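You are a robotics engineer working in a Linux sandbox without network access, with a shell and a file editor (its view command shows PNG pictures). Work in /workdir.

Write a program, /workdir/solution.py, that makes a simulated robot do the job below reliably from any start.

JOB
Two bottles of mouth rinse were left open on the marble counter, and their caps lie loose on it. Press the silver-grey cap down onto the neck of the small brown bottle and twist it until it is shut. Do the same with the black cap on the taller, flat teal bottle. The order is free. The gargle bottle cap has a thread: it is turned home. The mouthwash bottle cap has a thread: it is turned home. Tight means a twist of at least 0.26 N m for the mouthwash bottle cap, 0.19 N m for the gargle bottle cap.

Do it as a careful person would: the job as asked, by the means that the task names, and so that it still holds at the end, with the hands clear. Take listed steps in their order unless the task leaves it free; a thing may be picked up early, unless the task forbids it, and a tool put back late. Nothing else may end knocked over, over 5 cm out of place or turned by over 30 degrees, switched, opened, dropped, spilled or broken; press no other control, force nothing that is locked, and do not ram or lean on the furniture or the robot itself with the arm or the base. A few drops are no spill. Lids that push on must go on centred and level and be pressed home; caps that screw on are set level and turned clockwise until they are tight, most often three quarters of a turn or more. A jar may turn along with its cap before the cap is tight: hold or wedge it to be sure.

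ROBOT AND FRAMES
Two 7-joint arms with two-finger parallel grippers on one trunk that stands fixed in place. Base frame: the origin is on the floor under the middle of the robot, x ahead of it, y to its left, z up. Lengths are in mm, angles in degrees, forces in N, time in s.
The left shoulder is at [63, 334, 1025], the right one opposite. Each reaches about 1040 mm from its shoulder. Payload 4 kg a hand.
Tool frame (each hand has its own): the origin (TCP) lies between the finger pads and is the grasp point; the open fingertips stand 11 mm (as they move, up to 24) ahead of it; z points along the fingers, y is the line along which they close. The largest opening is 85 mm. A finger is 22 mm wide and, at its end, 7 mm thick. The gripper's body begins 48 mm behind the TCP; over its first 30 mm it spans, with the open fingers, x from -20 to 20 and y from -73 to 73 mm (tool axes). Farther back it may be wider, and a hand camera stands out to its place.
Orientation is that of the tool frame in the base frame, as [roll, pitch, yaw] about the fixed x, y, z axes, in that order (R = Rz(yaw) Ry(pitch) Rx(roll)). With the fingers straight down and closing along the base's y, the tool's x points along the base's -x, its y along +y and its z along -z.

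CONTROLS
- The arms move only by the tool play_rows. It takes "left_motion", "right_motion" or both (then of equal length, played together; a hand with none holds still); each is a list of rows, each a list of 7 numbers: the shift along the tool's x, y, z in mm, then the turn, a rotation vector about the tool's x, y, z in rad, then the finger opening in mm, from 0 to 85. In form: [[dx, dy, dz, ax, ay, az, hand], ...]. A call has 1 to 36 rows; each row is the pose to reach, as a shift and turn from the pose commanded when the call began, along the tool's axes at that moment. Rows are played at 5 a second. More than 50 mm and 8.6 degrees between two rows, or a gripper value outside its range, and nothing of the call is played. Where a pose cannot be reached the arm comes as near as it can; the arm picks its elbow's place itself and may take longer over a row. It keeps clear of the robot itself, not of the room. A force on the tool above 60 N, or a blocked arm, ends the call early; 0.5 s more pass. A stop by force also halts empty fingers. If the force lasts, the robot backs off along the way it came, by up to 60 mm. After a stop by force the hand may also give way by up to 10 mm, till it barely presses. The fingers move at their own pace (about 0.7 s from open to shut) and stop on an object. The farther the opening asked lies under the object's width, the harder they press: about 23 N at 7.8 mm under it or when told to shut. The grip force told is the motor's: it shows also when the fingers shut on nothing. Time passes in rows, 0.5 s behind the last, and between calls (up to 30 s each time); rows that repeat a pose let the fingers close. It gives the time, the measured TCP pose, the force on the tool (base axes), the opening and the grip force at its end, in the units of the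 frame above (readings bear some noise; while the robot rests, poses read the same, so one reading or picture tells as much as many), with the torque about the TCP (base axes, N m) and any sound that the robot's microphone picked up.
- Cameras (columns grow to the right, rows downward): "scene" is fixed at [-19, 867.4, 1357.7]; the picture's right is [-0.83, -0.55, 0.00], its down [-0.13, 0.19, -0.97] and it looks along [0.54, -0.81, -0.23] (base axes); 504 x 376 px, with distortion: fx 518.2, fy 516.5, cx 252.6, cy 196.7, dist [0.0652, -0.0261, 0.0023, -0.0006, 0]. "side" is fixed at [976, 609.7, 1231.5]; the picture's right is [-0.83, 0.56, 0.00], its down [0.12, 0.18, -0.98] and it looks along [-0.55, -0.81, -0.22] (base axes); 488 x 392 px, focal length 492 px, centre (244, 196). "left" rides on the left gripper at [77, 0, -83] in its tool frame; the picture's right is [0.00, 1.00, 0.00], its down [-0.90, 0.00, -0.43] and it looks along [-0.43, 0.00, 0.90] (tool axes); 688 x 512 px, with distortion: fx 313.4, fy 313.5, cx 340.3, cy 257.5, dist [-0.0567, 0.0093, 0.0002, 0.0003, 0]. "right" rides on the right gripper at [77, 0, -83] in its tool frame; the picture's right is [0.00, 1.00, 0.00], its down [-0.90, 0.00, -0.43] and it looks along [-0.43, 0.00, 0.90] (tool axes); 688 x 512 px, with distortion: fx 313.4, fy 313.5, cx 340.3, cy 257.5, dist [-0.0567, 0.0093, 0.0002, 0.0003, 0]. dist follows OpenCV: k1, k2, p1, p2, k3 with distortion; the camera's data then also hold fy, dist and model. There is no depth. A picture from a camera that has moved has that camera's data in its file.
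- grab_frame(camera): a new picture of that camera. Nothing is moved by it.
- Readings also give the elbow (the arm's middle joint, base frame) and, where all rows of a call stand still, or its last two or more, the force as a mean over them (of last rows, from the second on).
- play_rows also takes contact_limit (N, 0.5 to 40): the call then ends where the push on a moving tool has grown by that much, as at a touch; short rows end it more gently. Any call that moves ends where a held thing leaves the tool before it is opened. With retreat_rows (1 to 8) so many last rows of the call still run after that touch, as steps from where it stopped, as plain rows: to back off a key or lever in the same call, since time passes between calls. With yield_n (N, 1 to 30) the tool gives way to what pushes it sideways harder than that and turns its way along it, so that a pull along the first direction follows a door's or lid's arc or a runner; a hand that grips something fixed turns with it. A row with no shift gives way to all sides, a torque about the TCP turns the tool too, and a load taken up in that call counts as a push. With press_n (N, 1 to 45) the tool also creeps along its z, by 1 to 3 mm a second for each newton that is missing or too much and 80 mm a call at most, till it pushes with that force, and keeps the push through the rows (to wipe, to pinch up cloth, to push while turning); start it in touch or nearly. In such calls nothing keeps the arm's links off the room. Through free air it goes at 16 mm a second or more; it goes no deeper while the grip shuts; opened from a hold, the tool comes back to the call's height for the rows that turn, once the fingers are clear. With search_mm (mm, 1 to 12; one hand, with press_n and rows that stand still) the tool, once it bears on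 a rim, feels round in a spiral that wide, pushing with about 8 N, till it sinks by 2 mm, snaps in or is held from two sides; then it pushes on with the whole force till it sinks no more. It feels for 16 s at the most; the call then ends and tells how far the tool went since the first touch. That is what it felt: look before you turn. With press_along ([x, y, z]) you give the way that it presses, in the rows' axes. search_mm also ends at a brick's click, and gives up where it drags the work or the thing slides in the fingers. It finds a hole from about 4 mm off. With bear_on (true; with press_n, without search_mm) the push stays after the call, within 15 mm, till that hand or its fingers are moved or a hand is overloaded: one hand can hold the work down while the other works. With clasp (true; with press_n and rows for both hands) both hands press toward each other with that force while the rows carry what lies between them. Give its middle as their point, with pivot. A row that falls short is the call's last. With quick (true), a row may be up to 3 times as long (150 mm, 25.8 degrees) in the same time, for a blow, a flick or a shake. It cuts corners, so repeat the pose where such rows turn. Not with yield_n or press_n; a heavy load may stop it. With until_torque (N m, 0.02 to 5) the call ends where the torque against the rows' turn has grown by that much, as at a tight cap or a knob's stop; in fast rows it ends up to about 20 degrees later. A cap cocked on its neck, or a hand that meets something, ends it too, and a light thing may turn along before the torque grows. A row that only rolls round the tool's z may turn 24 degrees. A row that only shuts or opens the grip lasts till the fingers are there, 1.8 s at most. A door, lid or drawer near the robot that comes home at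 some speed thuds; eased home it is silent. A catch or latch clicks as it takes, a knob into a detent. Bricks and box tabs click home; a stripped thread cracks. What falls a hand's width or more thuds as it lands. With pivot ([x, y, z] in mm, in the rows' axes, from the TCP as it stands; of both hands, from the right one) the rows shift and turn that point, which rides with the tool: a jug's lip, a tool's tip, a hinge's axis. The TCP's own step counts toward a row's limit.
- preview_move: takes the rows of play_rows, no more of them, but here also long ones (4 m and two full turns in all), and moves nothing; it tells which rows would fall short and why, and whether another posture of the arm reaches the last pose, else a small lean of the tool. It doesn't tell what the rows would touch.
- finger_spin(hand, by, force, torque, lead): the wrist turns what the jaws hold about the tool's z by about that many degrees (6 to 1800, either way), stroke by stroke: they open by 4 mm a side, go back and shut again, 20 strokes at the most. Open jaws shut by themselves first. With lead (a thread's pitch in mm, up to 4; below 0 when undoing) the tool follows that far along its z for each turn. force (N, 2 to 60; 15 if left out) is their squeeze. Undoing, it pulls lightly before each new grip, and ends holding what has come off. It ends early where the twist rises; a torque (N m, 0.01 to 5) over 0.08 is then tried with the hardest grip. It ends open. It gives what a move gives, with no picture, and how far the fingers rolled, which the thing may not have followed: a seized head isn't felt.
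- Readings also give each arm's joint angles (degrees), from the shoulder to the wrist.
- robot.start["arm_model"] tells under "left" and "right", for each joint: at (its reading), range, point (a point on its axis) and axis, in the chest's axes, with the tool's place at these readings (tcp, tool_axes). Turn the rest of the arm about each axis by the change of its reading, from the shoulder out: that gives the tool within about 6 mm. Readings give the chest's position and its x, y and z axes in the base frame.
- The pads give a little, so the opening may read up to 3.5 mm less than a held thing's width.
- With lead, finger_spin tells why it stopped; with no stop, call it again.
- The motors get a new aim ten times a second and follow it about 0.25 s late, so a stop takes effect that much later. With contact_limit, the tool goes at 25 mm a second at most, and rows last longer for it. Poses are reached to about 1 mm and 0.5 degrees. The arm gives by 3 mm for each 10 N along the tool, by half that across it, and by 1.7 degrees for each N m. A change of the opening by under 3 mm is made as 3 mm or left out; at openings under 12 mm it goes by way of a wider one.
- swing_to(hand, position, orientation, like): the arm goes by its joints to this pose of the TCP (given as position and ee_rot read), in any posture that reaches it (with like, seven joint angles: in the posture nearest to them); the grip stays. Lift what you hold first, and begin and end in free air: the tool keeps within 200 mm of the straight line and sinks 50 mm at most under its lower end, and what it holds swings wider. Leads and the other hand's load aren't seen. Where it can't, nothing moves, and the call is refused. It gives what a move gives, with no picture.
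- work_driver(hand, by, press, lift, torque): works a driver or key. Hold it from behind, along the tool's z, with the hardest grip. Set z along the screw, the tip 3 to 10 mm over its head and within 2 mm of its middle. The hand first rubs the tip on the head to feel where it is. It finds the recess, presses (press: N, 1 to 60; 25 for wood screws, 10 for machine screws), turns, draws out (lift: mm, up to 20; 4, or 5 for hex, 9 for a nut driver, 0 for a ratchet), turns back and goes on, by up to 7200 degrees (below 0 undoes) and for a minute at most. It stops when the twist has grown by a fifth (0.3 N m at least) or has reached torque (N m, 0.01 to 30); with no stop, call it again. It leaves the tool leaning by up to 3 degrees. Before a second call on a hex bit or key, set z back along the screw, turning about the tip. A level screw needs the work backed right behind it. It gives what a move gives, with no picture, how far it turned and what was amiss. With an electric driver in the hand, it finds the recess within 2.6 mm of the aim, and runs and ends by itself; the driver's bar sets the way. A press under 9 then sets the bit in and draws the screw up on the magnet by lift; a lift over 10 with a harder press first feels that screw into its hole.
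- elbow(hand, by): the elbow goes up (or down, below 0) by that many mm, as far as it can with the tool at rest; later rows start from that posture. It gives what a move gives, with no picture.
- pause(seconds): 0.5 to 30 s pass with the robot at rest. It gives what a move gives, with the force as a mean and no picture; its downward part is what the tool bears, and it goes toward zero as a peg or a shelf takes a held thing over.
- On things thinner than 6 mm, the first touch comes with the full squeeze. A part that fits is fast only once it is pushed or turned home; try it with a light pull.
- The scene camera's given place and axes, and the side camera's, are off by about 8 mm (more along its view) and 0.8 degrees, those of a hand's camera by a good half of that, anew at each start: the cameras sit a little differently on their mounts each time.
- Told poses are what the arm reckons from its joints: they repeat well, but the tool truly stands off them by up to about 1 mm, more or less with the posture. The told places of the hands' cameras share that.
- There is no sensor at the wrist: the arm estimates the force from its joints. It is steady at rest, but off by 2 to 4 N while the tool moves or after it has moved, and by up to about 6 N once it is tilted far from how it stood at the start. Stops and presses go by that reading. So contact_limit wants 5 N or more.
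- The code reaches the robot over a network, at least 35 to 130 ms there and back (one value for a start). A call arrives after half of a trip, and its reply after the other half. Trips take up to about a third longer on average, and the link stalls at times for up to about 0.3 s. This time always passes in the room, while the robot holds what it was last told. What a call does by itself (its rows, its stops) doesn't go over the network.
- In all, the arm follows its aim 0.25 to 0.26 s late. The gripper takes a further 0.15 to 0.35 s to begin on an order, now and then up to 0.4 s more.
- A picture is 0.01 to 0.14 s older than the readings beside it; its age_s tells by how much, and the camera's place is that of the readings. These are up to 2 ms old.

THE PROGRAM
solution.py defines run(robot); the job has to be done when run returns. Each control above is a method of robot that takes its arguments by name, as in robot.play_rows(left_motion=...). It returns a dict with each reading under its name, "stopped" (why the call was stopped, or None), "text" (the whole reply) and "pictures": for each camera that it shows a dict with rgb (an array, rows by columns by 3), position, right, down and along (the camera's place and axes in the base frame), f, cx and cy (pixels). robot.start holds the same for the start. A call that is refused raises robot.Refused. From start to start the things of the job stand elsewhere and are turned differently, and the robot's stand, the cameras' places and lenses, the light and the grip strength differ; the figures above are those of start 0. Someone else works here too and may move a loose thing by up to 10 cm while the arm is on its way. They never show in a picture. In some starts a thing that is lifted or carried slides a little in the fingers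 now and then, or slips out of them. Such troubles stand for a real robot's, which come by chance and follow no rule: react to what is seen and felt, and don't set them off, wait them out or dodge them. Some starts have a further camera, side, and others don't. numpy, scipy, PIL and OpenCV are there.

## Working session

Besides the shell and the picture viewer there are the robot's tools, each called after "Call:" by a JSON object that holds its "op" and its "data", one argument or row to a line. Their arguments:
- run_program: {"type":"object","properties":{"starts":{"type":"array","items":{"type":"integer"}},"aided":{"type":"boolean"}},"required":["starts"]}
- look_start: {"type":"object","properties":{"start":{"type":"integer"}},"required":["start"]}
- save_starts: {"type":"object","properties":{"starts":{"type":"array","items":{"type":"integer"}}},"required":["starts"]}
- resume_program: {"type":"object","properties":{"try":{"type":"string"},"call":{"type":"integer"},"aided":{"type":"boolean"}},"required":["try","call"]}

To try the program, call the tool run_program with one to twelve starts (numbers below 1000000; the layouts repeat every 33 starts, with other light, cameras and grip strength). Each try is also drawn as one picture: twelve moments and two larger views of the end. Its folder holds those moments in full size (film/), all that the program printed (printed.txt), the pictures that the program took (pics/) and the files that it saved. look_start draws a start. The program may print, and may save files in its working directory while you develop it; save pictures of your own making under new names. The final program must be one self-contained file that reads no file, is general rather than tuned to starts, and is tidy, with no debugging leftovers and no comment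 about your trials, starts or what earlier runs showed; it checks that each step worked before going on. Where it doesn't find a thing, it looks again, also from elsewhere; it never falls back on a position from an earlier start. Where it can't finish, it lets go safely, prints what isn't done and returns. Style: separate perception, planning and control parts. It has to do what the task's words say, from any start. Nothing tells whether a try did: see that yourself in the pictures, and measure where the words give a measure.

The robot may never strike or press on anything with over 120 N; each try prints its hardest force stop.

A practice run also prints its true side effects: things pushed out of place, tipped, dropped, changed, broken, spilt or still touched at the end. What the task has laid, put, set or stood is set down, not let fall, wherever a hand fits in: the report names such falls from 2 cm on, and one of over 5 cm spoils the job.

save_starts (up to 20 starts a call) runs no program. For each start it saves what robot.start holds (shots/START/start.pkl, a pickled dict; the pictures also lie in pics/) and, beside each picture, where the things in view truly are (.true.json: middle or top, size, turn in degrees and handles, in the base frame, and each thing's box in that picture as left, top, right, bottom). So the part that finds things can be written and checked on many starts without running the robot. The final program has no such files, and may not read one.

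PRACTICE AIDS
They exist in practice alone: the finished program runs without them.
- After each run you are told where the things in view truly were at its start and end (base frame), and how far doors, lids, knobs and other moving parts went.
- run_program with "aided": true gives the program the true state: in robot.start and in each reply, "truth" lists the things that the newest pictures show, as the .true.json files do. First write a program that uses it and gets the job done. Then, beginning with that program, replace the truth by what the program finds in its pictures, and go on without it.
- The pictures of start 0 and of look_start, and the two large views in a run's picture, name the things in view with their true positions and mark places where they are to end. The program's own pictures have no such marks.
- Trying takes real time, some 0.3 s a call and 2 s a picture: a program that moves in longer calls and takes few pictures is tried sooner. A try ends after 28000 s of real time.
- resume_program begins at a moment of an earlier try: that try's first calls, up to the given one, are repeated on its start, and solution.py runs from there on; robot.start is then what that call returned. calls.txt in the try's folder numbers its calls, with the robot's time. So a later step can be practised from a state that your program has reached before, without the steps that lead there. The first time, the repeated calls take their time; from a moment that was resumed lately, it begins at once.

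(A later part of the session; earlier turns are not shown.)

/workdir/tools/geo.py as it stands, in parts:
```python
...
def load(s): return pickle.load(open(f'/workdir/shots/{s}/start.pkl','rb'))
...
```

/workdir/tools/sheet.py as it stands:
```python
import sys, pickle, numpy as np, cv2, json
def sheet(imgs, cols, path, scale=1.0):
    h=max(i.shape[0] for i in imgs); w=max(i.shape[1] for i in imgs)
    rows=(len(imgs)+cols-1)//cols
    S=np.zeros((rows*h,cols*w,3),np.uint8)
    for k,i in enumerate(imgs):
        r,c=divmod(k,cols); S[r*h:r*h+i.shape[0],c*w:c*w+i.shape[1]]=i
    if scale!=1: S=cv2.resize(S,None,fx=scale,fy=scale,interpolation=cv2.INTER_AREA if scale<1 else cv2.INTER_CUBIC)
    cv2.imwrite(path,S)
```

View /workdir/view/s2.png

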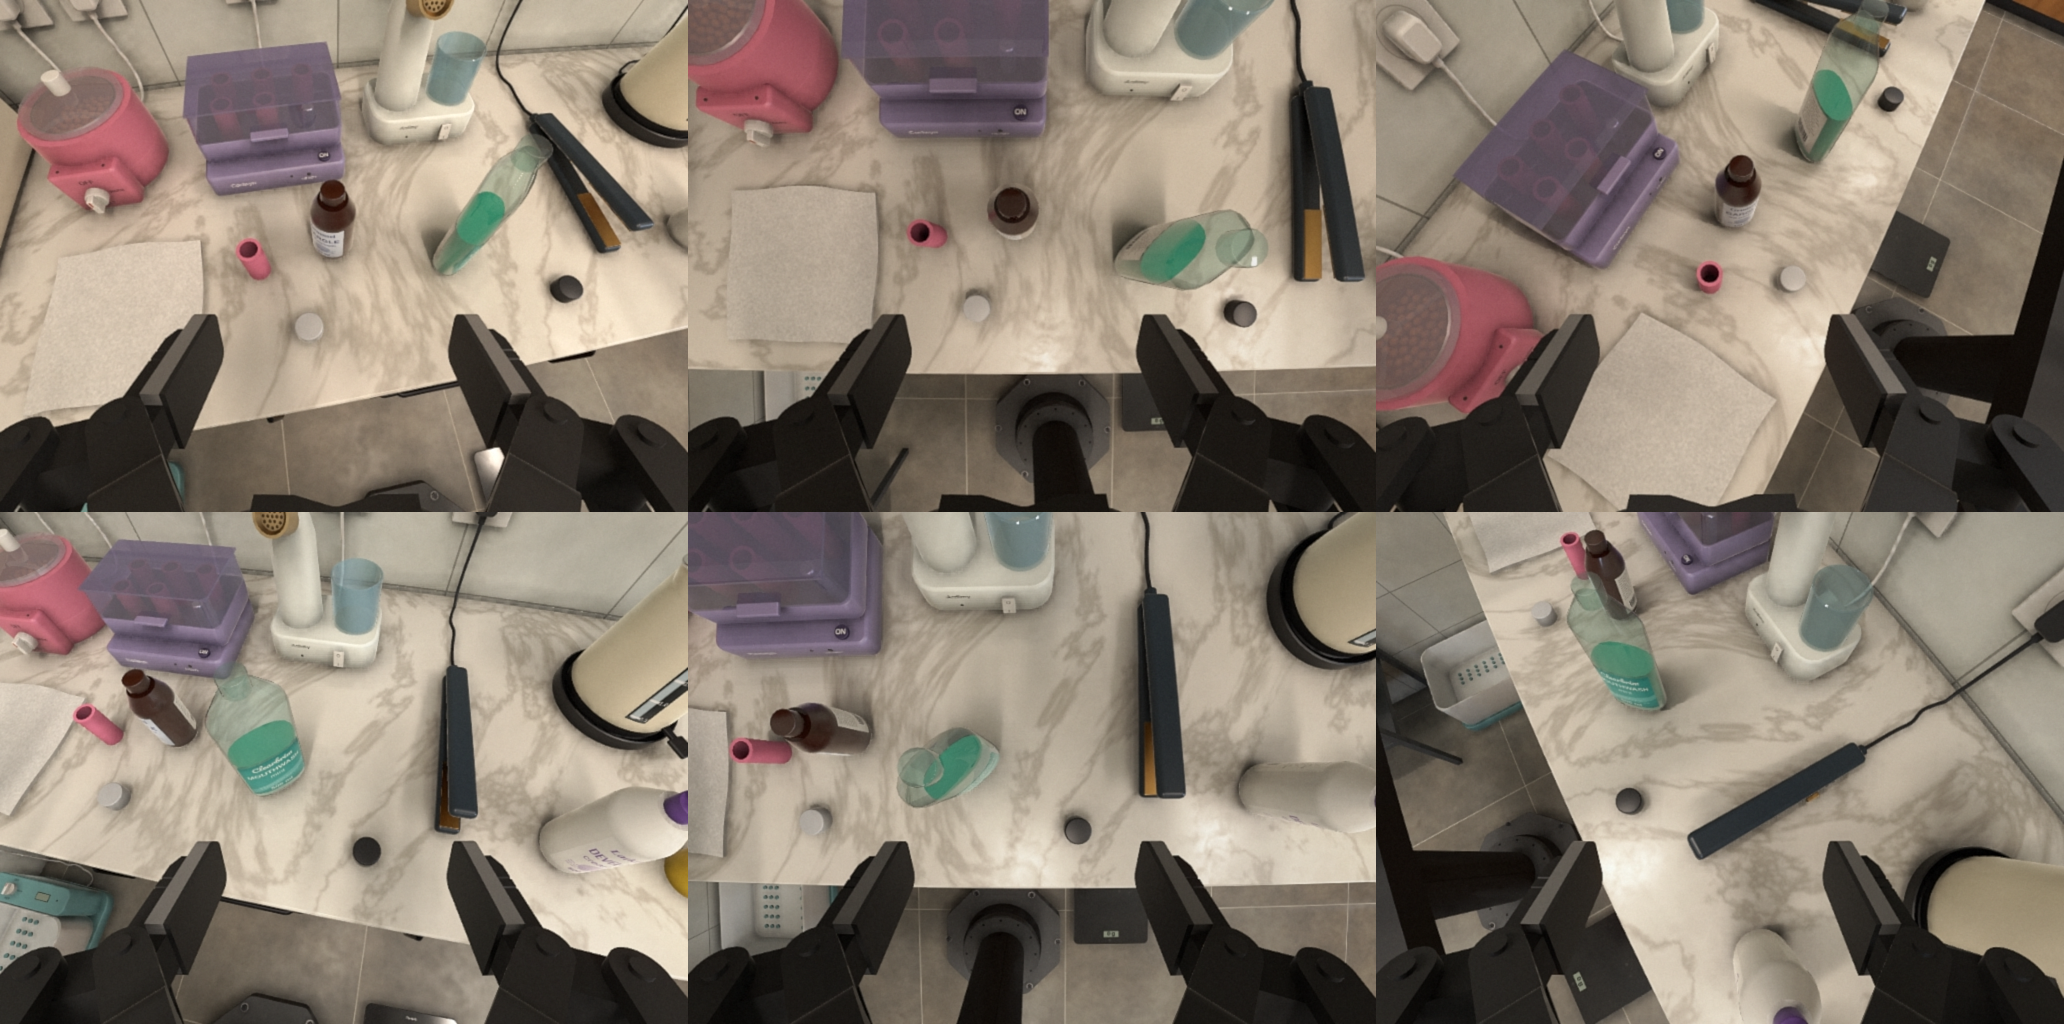

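View /workdir/view/s5.png

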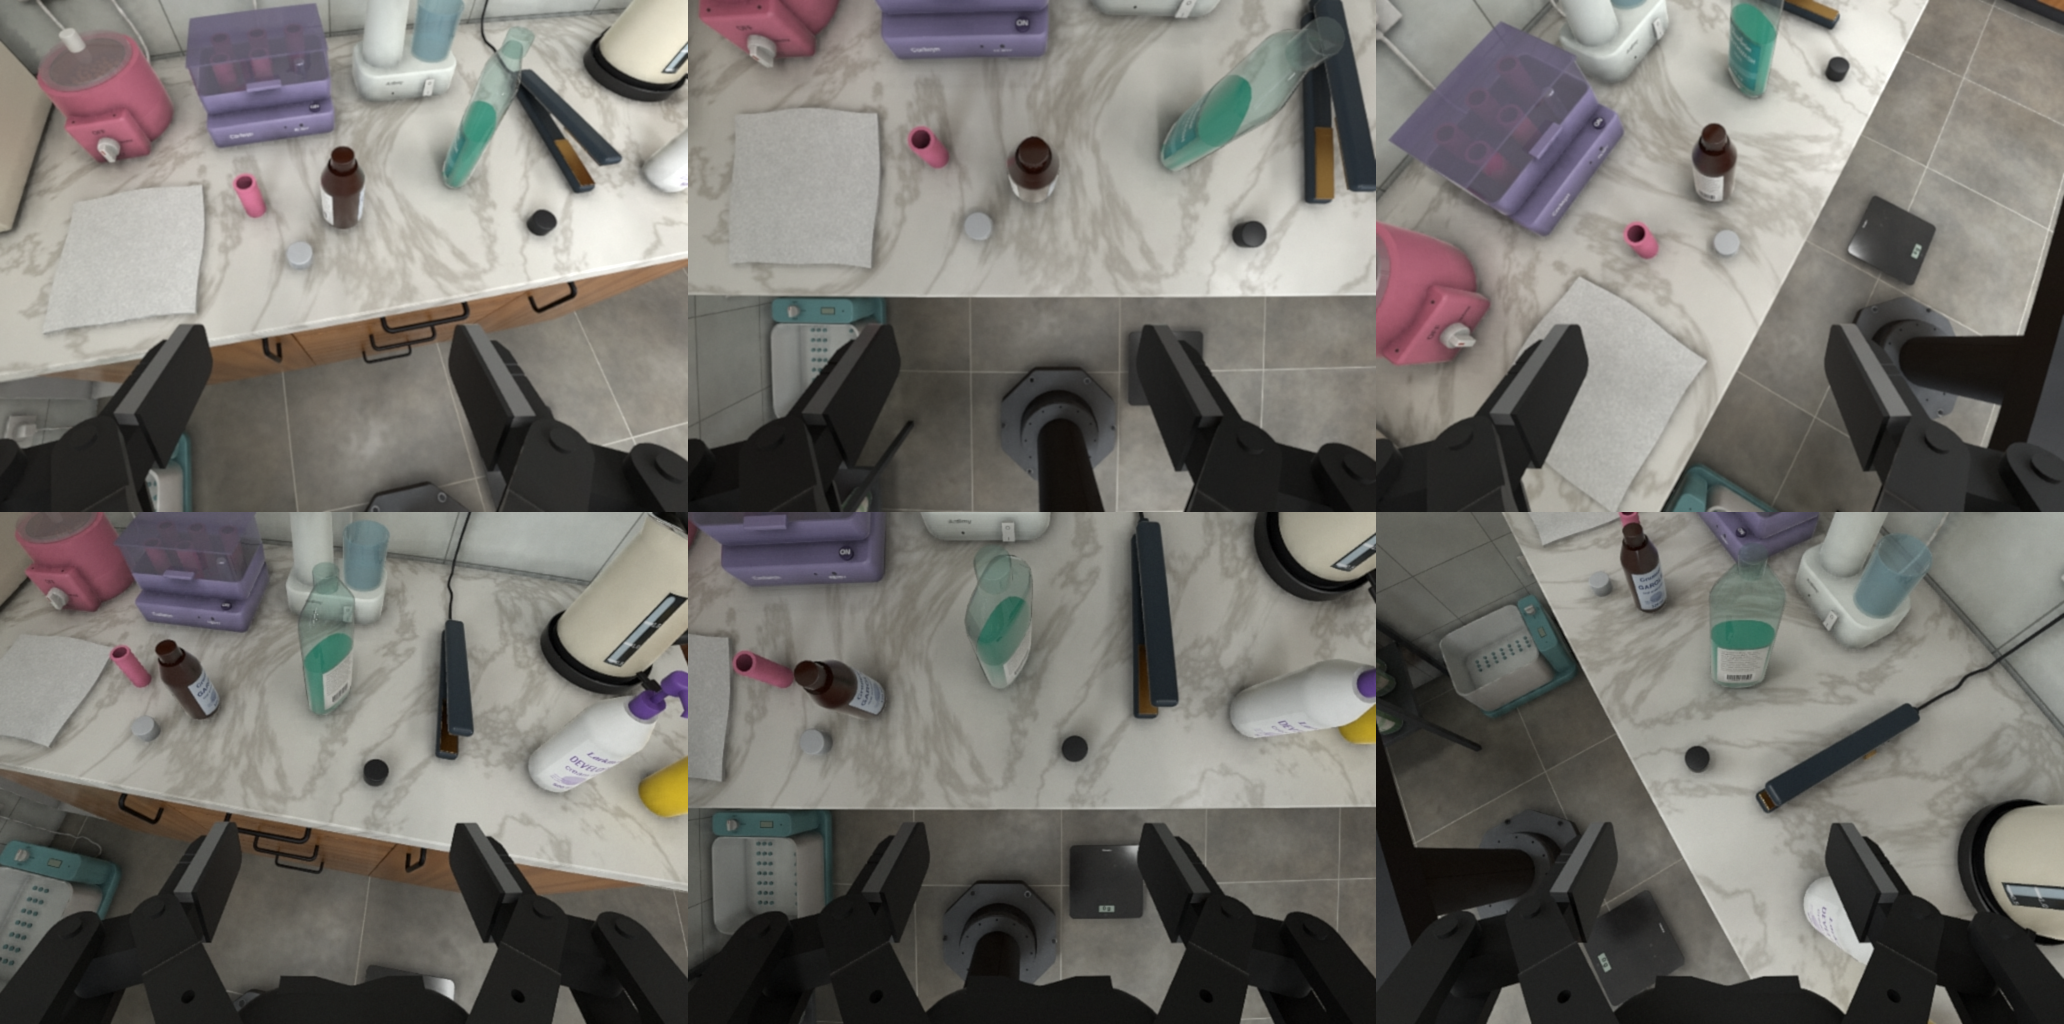

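View /workdir/view/s18.png

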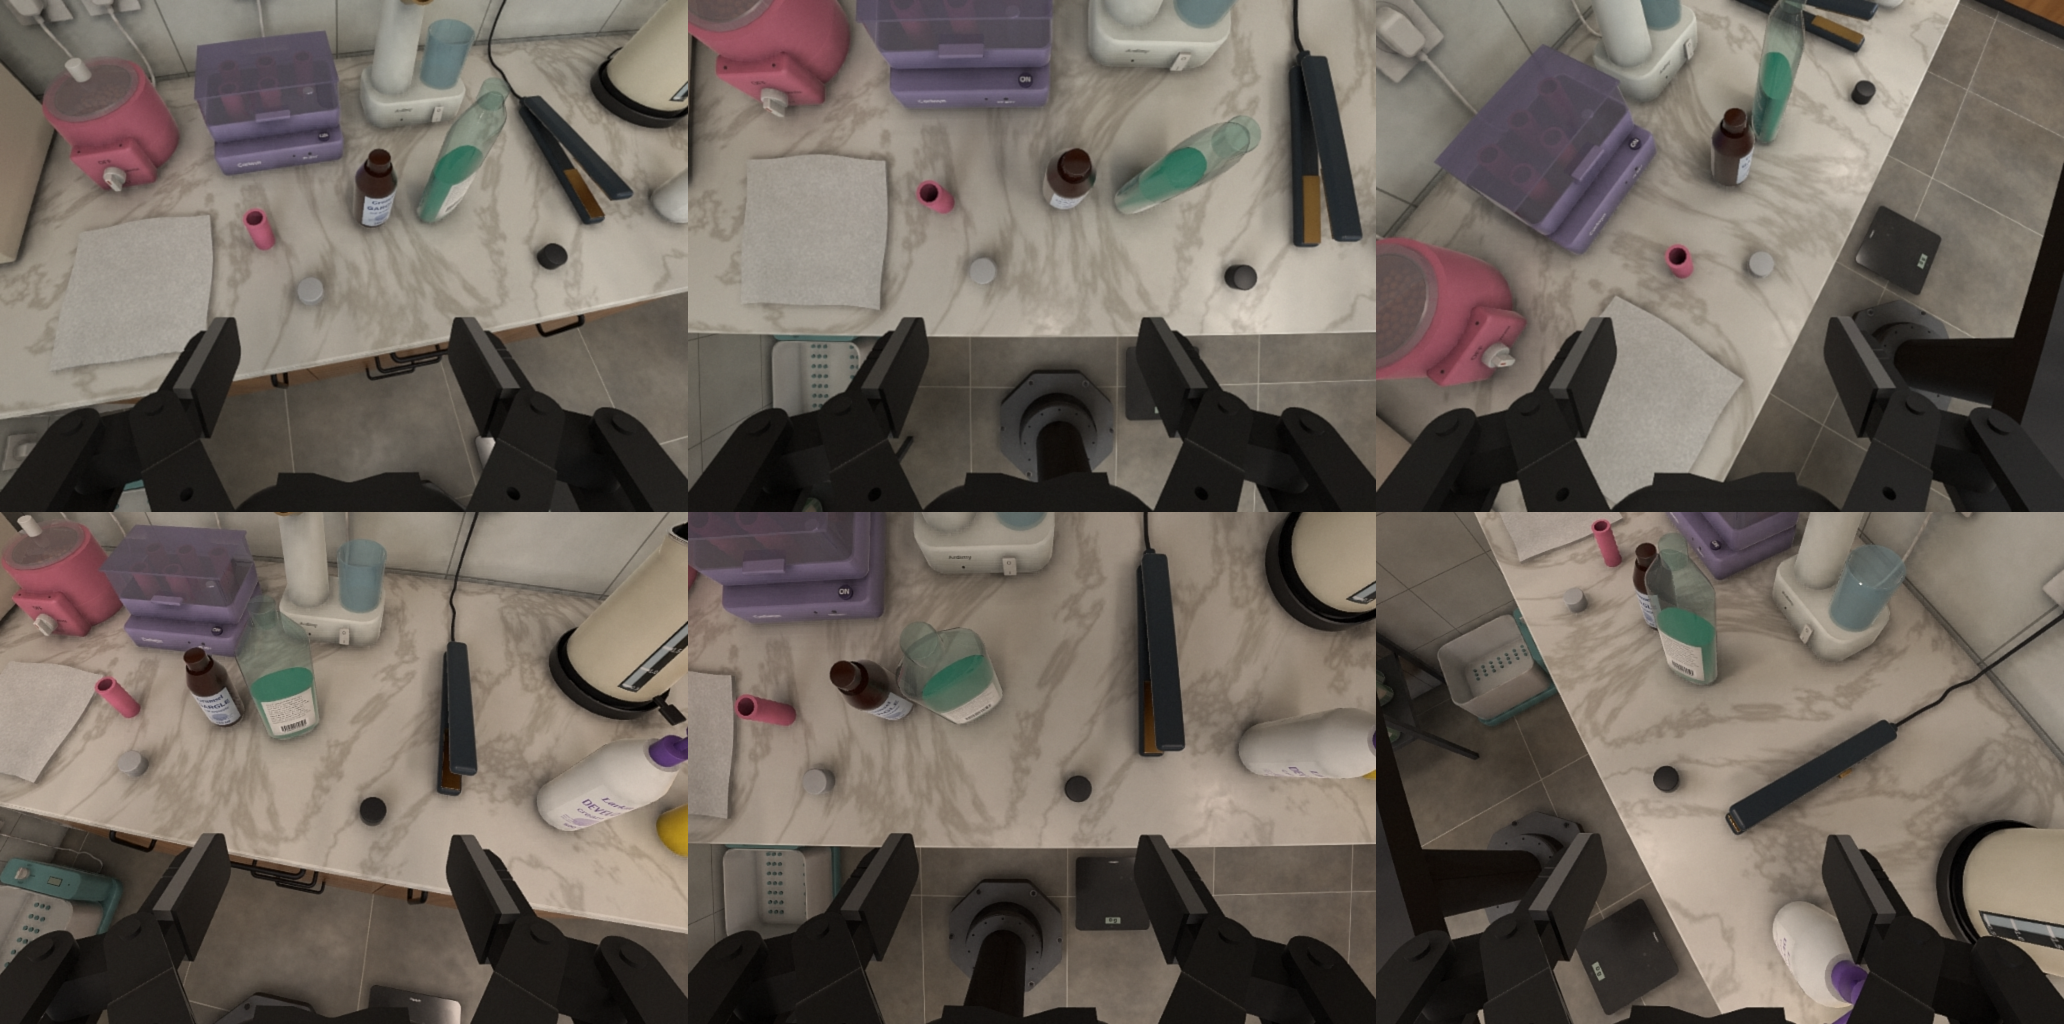

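```bash
cd /workdir
python3 - <<'E'
import pickle,json,numpy as np
s=pickle.load(open('shots/0/start.pkl','rb'))
print(s.keys())
m=s['arm_model']; print(m.keys())
for h in('left','right'):
    print(h,{k:v for k,v in m[h].items() if k!='joints'})
    for j in m[h].get('joints',[]): print('  ',j)
E
ls runs/009_start1; tail -5 runs/009_start1/calls.txt | cut -c1-200
python3 - <<'E'
import json,glob
for s in range(20):
    T={}
    for f in glob.glob(f'/workdir/shots/{s}/pics/*.true.json'):
        d=json.load(open(f))
        for t in (d if isinstance(d,list) else d.get('things',[])): T[t['name']]=t
    g=lambda n:(T[n]['centre'][:2],T[n].get('yaw')) if n in T else None
    print(s,g('gargle bottle'),g('mouthwash bottle'),g('gargle bottle cap'))
E
```

```text
dict_keys(['stopped', 'text', 'time', 'left_position', 'left_ee_rot', 'left_force', 'left_moment', 'left_gripper_width', 'left_gripper_force', 'left_joint angles', 'left_elbow', 'right_position', 'right_ee_rot', 'right_force', 'right_moment', 'right_gripper_width', 'right_gripper_force', 'right_joint angles', 'right_elbow', 'chest position', 'chest axes', 'pictures', 'arm_model'])
dict_keys(['left', 'right'])
left {'at': [33.57, 5.36, 0.18, 74.29, -0.02, 100.3, 146.6], 'range': [[-175.0, 175.0], [-126.0, 126.0], [-175.0, 175.0], [2.0, 145.0], [-175.0, 175.0], [-117.0, 117.0], [-175.0, 175.0]], 'point': [[60.0, 330.0, -128.4], [63.0, 334.5, 0.0], [82.9, 328.9, 209.5], [95.7, 312.7, 418.9], [263.4, 194.6, 456.4], [350.3, 137.1, 475.4], [350.3, 136.8, 308.0]], 'axis': [[0.0, 0.0, -1.0], [0.553, 0.8332, 0.0], [0.0778, -0.0517, 0.9956], [0.5504, 0.8349, 0.0003], [0.8213, -0.5415, 0.1797], [0.5504, 0.8349, -0.0001], [0.0007, -0.0005, -1.0]], 'slides': [False, False, False, False, False, False, False], 'tcp': [350.4, 136.7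, 165.9], 'tool_axes': [[-1.0, 0.0, -0.0007], [0.0, 1.0, -0.0005], [0.0007, -0.0005, -1.0]]}
right {'at': [25.78, 7.15, -9.48, 65.48, 1.23, 107.5, 145.17], 'range': [[-175.0, 175.0], [-126.0, 126.0], [-175.0, 175.0], [2.0, 145.0], [-175.0, 175.0], [-117.0, 117.0], [-175.0, 175.0]], 'point': [[60.0, -330.0, -128.4], [62.3, -334.8, 0.0], [88.7, -329.2, 208.7], [108.6, -312.6, 417.6], [268.1, -193.9, 480.3], [351.0, -136.0, 512.1], [350.8, -136.0, 344.7]], 'axis': [[0.0, 0.0, 1.0], [-0.4349, 0.9005, 0.0], [-0.112, -0.0541, -0.9922], [-0.5761, 0.8171, 0.0205], [-0.7831, -0.5447, -0.3002], [-0.571, 0.821, -0.0001], [0.0004, 0.0003, 1.0]], 'slides': [False, False, False, False, False, False, False], 'tcp': [350.8, -136.0, 202.6], 'tool_axes': [[-1.0, 0.0003, 0.0004], [0.0003, 1.0, -0.0003], [-0.0004, -0.0003, -1.0]]}
calls.txt
film
film.png
pics
printed.txt
shots.pkl
solution.py
85 122.9 s play_rows
86 123.0 s grab_frame
87 126.0 s play_rows
88 126.1 s grab_frame
89 127.5 s play_rows
0 ([781.0, 68.0], 112.0) ([781.0, -56.0], -97.0) None
1 ([741.0, 80.0], 149.0) ([729.0, -41.0], -2.0) ([660.0, 170.0], 180.0)
2 ([722.0, 122.0], -131.0) ([679.0, -38.0], -47.0) ([610.0, 170.0], 180.0)
3 ([787.0, 106.0], 69.0) ([773.0, -53.0], 105.0) None
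4 ([763.0, 73.0], -46.0) ([762.0, -49.0], 124.0) None
5 ([766.0, 103.0], 7.0) ([816.0, -85.0], 151.0) None
6 ([788.0, 15.0], -119.0) ([756.0, -115.0], 89.0) ([660.0, 120.0], 180.0)
7 ([767.0, 64.0], -44.0) ([753.0, -89.0], 167.0) ([660.0, 120.0], 180.0)
8 ([745.0, 66.0], 105.0) ([744.0, -113.0], -106.0) ([660.0, 170.0], 180.0)
9 ([782.0, 71.0], -98.0) ([748.0, -107.0], 131.0) ([660.0, 170.0], 180.0)
10 ([767.0, 98.0], 168.0) ([716.0, -35.0], -62.0) None
11 ([700.0, 90.0], 180.0) ([713.0, -43.0], 156.0) ([610.0, 170.0], 180.0)
12 ([764.0, 67.0], -142.0) ([742.0, -108.0], 176.0) None
13 ([785.0, 107.0], 125.0) ([802.0, -58.0], 47.0) None
14 ([815.0, 71.0], -70.0) ([786.0, -118.0], 67.0) None
15 ([724.0, 61.0], 158.0) ([767.0, -118.0], -65.0) ([660.0, 120.0], 180.0)
16 ([749.0, 12.0], -79.0) ([760.0, -146.0], -86.0) ([660.0, 120.0], 180.0)
17 ([810.0, 64.0], 102.0) ([769.0, -140.0], 142.0) ([710.0, 120.0], 180.0)
18 ([766.0, 66.0], -73.0) ([762.0, -38.0], 120.0) ([660.0, 170.0], 180.0)
19 ([799.0, 125.0], 123.0) ([814.0, -49.0], -174.0) None
```

```bash
cd /workdir && ls runs/005_start1/film runs/007_start1/film; python3 - <<'E'
import cv2,glob,sys
sys.path.insert(0,'tools')
from sheet import sheet
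f=sorted(glob.glob('runs/006_start1/film/*.png'))
im=[cv2.imread(x) for x in f]
print([i.shape for i in im])
sheet([im[5],im[-1],im[-2],im[-3]],2,'view/a.png')
E
```

```text
runs/005_start1/film:
00_0s.png
01_9s.png
02_23s.png
03_30s.png
04_36s.png
05_49s.png
06_55s.png
07_66s.png
08_75s.png
09_83s.png
10_91s.png
11_91s.png

runs/007_start1/film:
00_88s.png
01_95s.png
02_101s.png
03_101s.png
04_107s.png
05_114s.png
06_120s.png
07_127s.png
08_134s.png
09_134s.png
10_142s.png
11_149s.png
[(400, 640, 3), (400, 640, 3), (400, 640, 3), (400, 640, 3), (400, 640, 3), (400, 640, 3), (400, 640, 3), (400, 640, 3), (400, 640, 3), (400, 640, 3), (400, 640, 3), (400, 640, 3)]
```

View /workdir/view/a.png

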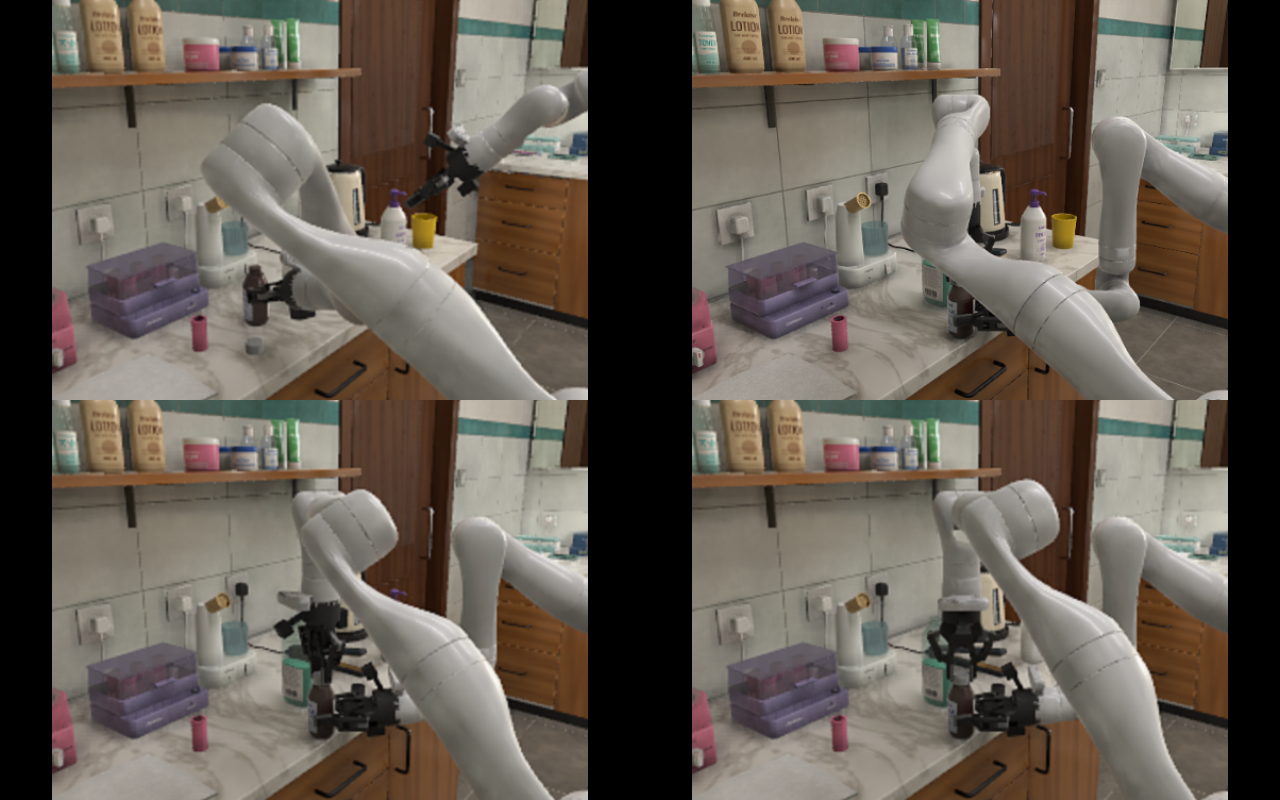

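```bash
cd /workdir && python3 - <<'E'
import pickle
for s in (2,16):
    S=pickle.load(open(f'runs/010_start{s}/shots.pkl','rb'))
    T={}
    for e in S:
        for t in e['truth']: T[t['name']]=t
    for t in T.values(): print({k:v for k,v in t.items() if k not in('box','boxes','in_picture')})
    break
print(S[0]['pic'].keys()); print({k:v for k,v in S[0]['pic'].items() if k!='rgb'})
E
```

```text
{'name': 'gargle bottle', 'centre': [722.0, 122.0, 904.0], 'size': [54.0, 54.0, 108.0], 'yaw': -131.0, 'tilt': 0, 'foot_top_z': [850.0, 958.0]}
{'name': 'mouthwash bottle', 'centre': [679.0, -38.0, 945.0], 'size': [80.0, 42.0, 190.0], 'yaw': -47.0, 'tilt': 0, 'foot_top_z': [850.0, 1040.0]}
{'name': 'developer bottle pump', 'centre': [645.0, -415.0, 1044.0], 'handles': [[650.0, -415.0, 1050.0]], 'moves': 'slides', 'axis': [0.0, 0.0, -1.0], 'now': -0.0, 'shut_open': [0.0, 12.0]}
{'name': 'gargle bottle cap', 'centre': [610.0, 170.0, 860.0], 'size': [34.0, 33.0, 20.0], 'yaw': 180.0, 'tilt': 0, 'foot_top_z': [850.0, 870.0]}
{'name': 'developer bottle', 'centre': [650.0, -415.0, 934.0], 'size': [68.0, 68.0, 169.0], 'yaw': -90.0, 'tilt': 0, 'foot_top_z': [850.0, 1019.0]}
{'name': 'heated roller', 'centre': [700.0, 225.0, 881.0], 'size': [30.0, 30.0, 62.0], 'yaw': -180.0, 'tilt': 0, 'foot_top_z': [850.0, 912.0]}
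{'name': 'mouthwash bottle cap', 'centre': [600.0, -170.0, 860.0], 'size': [34.0, 33.0, 20.0], 'yaw': 180.0, 'tilt': 0, 'foot_top_z': [850.0, 870.0]}
{'name': 'straightener arm', 'centre': [766.0, -265.0, 897.0], 'moves': 'turns', 'axis': [0.0, 1.0, 0.0], 'pivot': [882.0, -265.0, 870.0], 'now': 9.0, 'shut_open': [0.0, 9.0]}
{'name': 'roller case button', 'centre': [842.0, 115.0, 892.0], 'handles': [[842.0, 115.0, 894.0]], 'moves': 'slides', 'axis': [0.0, 0.0, -1.0], 'now': -0.0, 'shut_open': [0.0, 2.0]}
{'name': 'face towel', 'centre': [662.0, 403.0, 853.0], 'corners': [[756.0, 303.0, 853.0], [762.0, 500.0, 853.0], [563.0, 507.0, 853.0], [557.0, 309.0, 853.0]], 'top_z': 854.0, 'own_corners': [[563.0, 507.0, 853.0], [557.0, 309.0, 853.0], [756.0, 303.0, 853.0], [762.0, 500.0, 853.0]], 'lies_open': 1.0}
{'name': 'hair straightener', 'centre': [773.0, -265.0, 861.0], 'size': [32.0, 266.0, 23.0], 'yaw': -90.0, 'tilt': 0, 'foot_top_z': [850.0, 873.0]}
{'name': 'roller case lid', 'centre': [918.0, 185.0, 960.0], 'handles': [[849.0, 185.0, 935.0]], 'moves': 'turns', 'axis': [0.0, 1.0, 0.0], 'pivot': [985.0, 185.0, 926.0], 'now': -0.0, 'shut_open': [0.0, 100.0]}
{'name': 'gargling cup', 'centre': [640.0, -575.0, 895.0], 'size': [72.0, 68.0, 90.0], 'yaw': -180.0, 'tilt': 0, 'foot_top_z': [850.0, 940.0]}
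{'name': 'heated roller case', 'centre': [905.0, 185.0, 894.0], 'size': [200.0, 155.0, 88.0], 'yaw': -90.0, 'tilt': 0, 'foot_top_z': [850.0, 938.0]}
{'name': 'facial steamer', 'centre': [936.0, -55.0, 965.0], 'size': [170.0, 118.0, 230.0], 'yaw': -90.0, 'tilt': 0, 'foot_top_z': [850.0, 1080.0]}
{'name': 'facial steamer switch', 'centre': [879.0, -85.0, 875.0], 'handles': [[877.0, -85.0, 865.0]], 'moves': 'turns', 'axis': [0.0, -1.0, 0.0], 'pivot': [881.0, -85.0, 875.0], 'now': -7.0, 'shut_open': [-7.0, 7.0]}
{'name': 'wax warmer dial', 'centre': [826.0, 435.0, 887.0], 'handles': [[821.0, 435.0, 887.0]], 'moves': 'turns', 'axis': [1.0, 0.0, 0.0], 'pivot': [837.0, 435.0, 887.0], 'now': 0.0, 'shut_open': [0.0, 180.0]}
{'name': 'wax warmer lid', 'centre': [930.0, 435.0, 980.0], 'size': [132.0, 132.0, 40.0], 'yaw': -90.0, 'tilt': 0, 'foot_top_z': [960.0, 1000.0]}
{'name': 'wax warmer', 'centre': [922.0, 435.0, 905.0], 'size': [156.0, 169.0, 110.0], 'yaw': -90.0, 'tilt': 0, 'foot_top_z': [850.0, 960.0]}
{'name': 'cold cream jar', 'centre': [962.0, -183.0, 1382.0], 'size': [68.0, 68.0, 44.0], 'yaw': -144.0, 'tilt': 0, 'foot_top_z': [1360.0, 1404.0]}
{'name': 'cold cream jar lid', 'centre': [962.0, -183.0, 1411.0], 'size': [68.0, 66.0, 14.0], 'yaw': -144.0, 'tilt': 0, 'foot_top_z': [1404.0, 1418.0]}
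{'name': 'body scrub jar', 'centre': [994.0, -72.0, 1390.0], 'size': [84.0, 84.0, 61.0], 'yaw': -167.0, 'tilt': 0, 'foot_top_z': [1360.0, 1421.0]}
{'name': 'straightener heat switch', 'centre': [809.0, -284.0, 859.0], 'handles': [[809.0, -286.0, 859.0]], 'moves': 'slides', 'axis': [-1.0, 0.0, 0.0], 'now': 0.0, 'shut_open': [0.0, 20.0]}
{'name': 'kettle lid', 'centre': [901.0, -520.0, 1065.0], 'handles': [[900.0, -504.0, 1088.0]], 'moves': 'turns', 'axis': [1.0, 0.0, 0.0], 'pivot': [900.0, -579.0, 1065.0], 'now': -0.0, 'shut_open': [0.0, 82.0]}
{'name': 'face wash tube lid', 'centre': [968.0, -382.0, 1362.0], 'handles': [[949.0, -381.0, 1362.0]], 'moves': 'turns', 'axis': [-0.04, -1.0, 0.0], 'pivot': [987.0, -382.0, 1364.0], 'now': -0.0, 'shut_open': [0.0, 150.0]}
{'name': 'cologne bottle', 'centre': [965.0, -277.0, 1414.0], 'size': [48.0, 30.0, 109.0], 'yaw': -95.0, 'tilt': 0, 'foot_top_z': [1360.0, 1469.0]}
dict_keys(['position', 'right', 'down', 'along', 'f', 'cx', 'cy', 'fy', 'dist', 'model', 'age_s', 'rgb'])
{'position': array([ 526.5,  152.7, 1242.9]), 'right': array([-0.1709, -0.9852,  0.0045]), 'down': array([-0.8982,  0.154 , -0.4117]), 'along': array([ 0.405 , -0.0744, -0.9113]), 'f': 313.4, 'cx': 340.3, 'cy': 257.5, 'fy': 313.5, 'dist': array([-0.0567,  0.0093,  0.0002,  0.0003,  0.    ]), 'model': 'radial', 'age_s': 0.015}
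```

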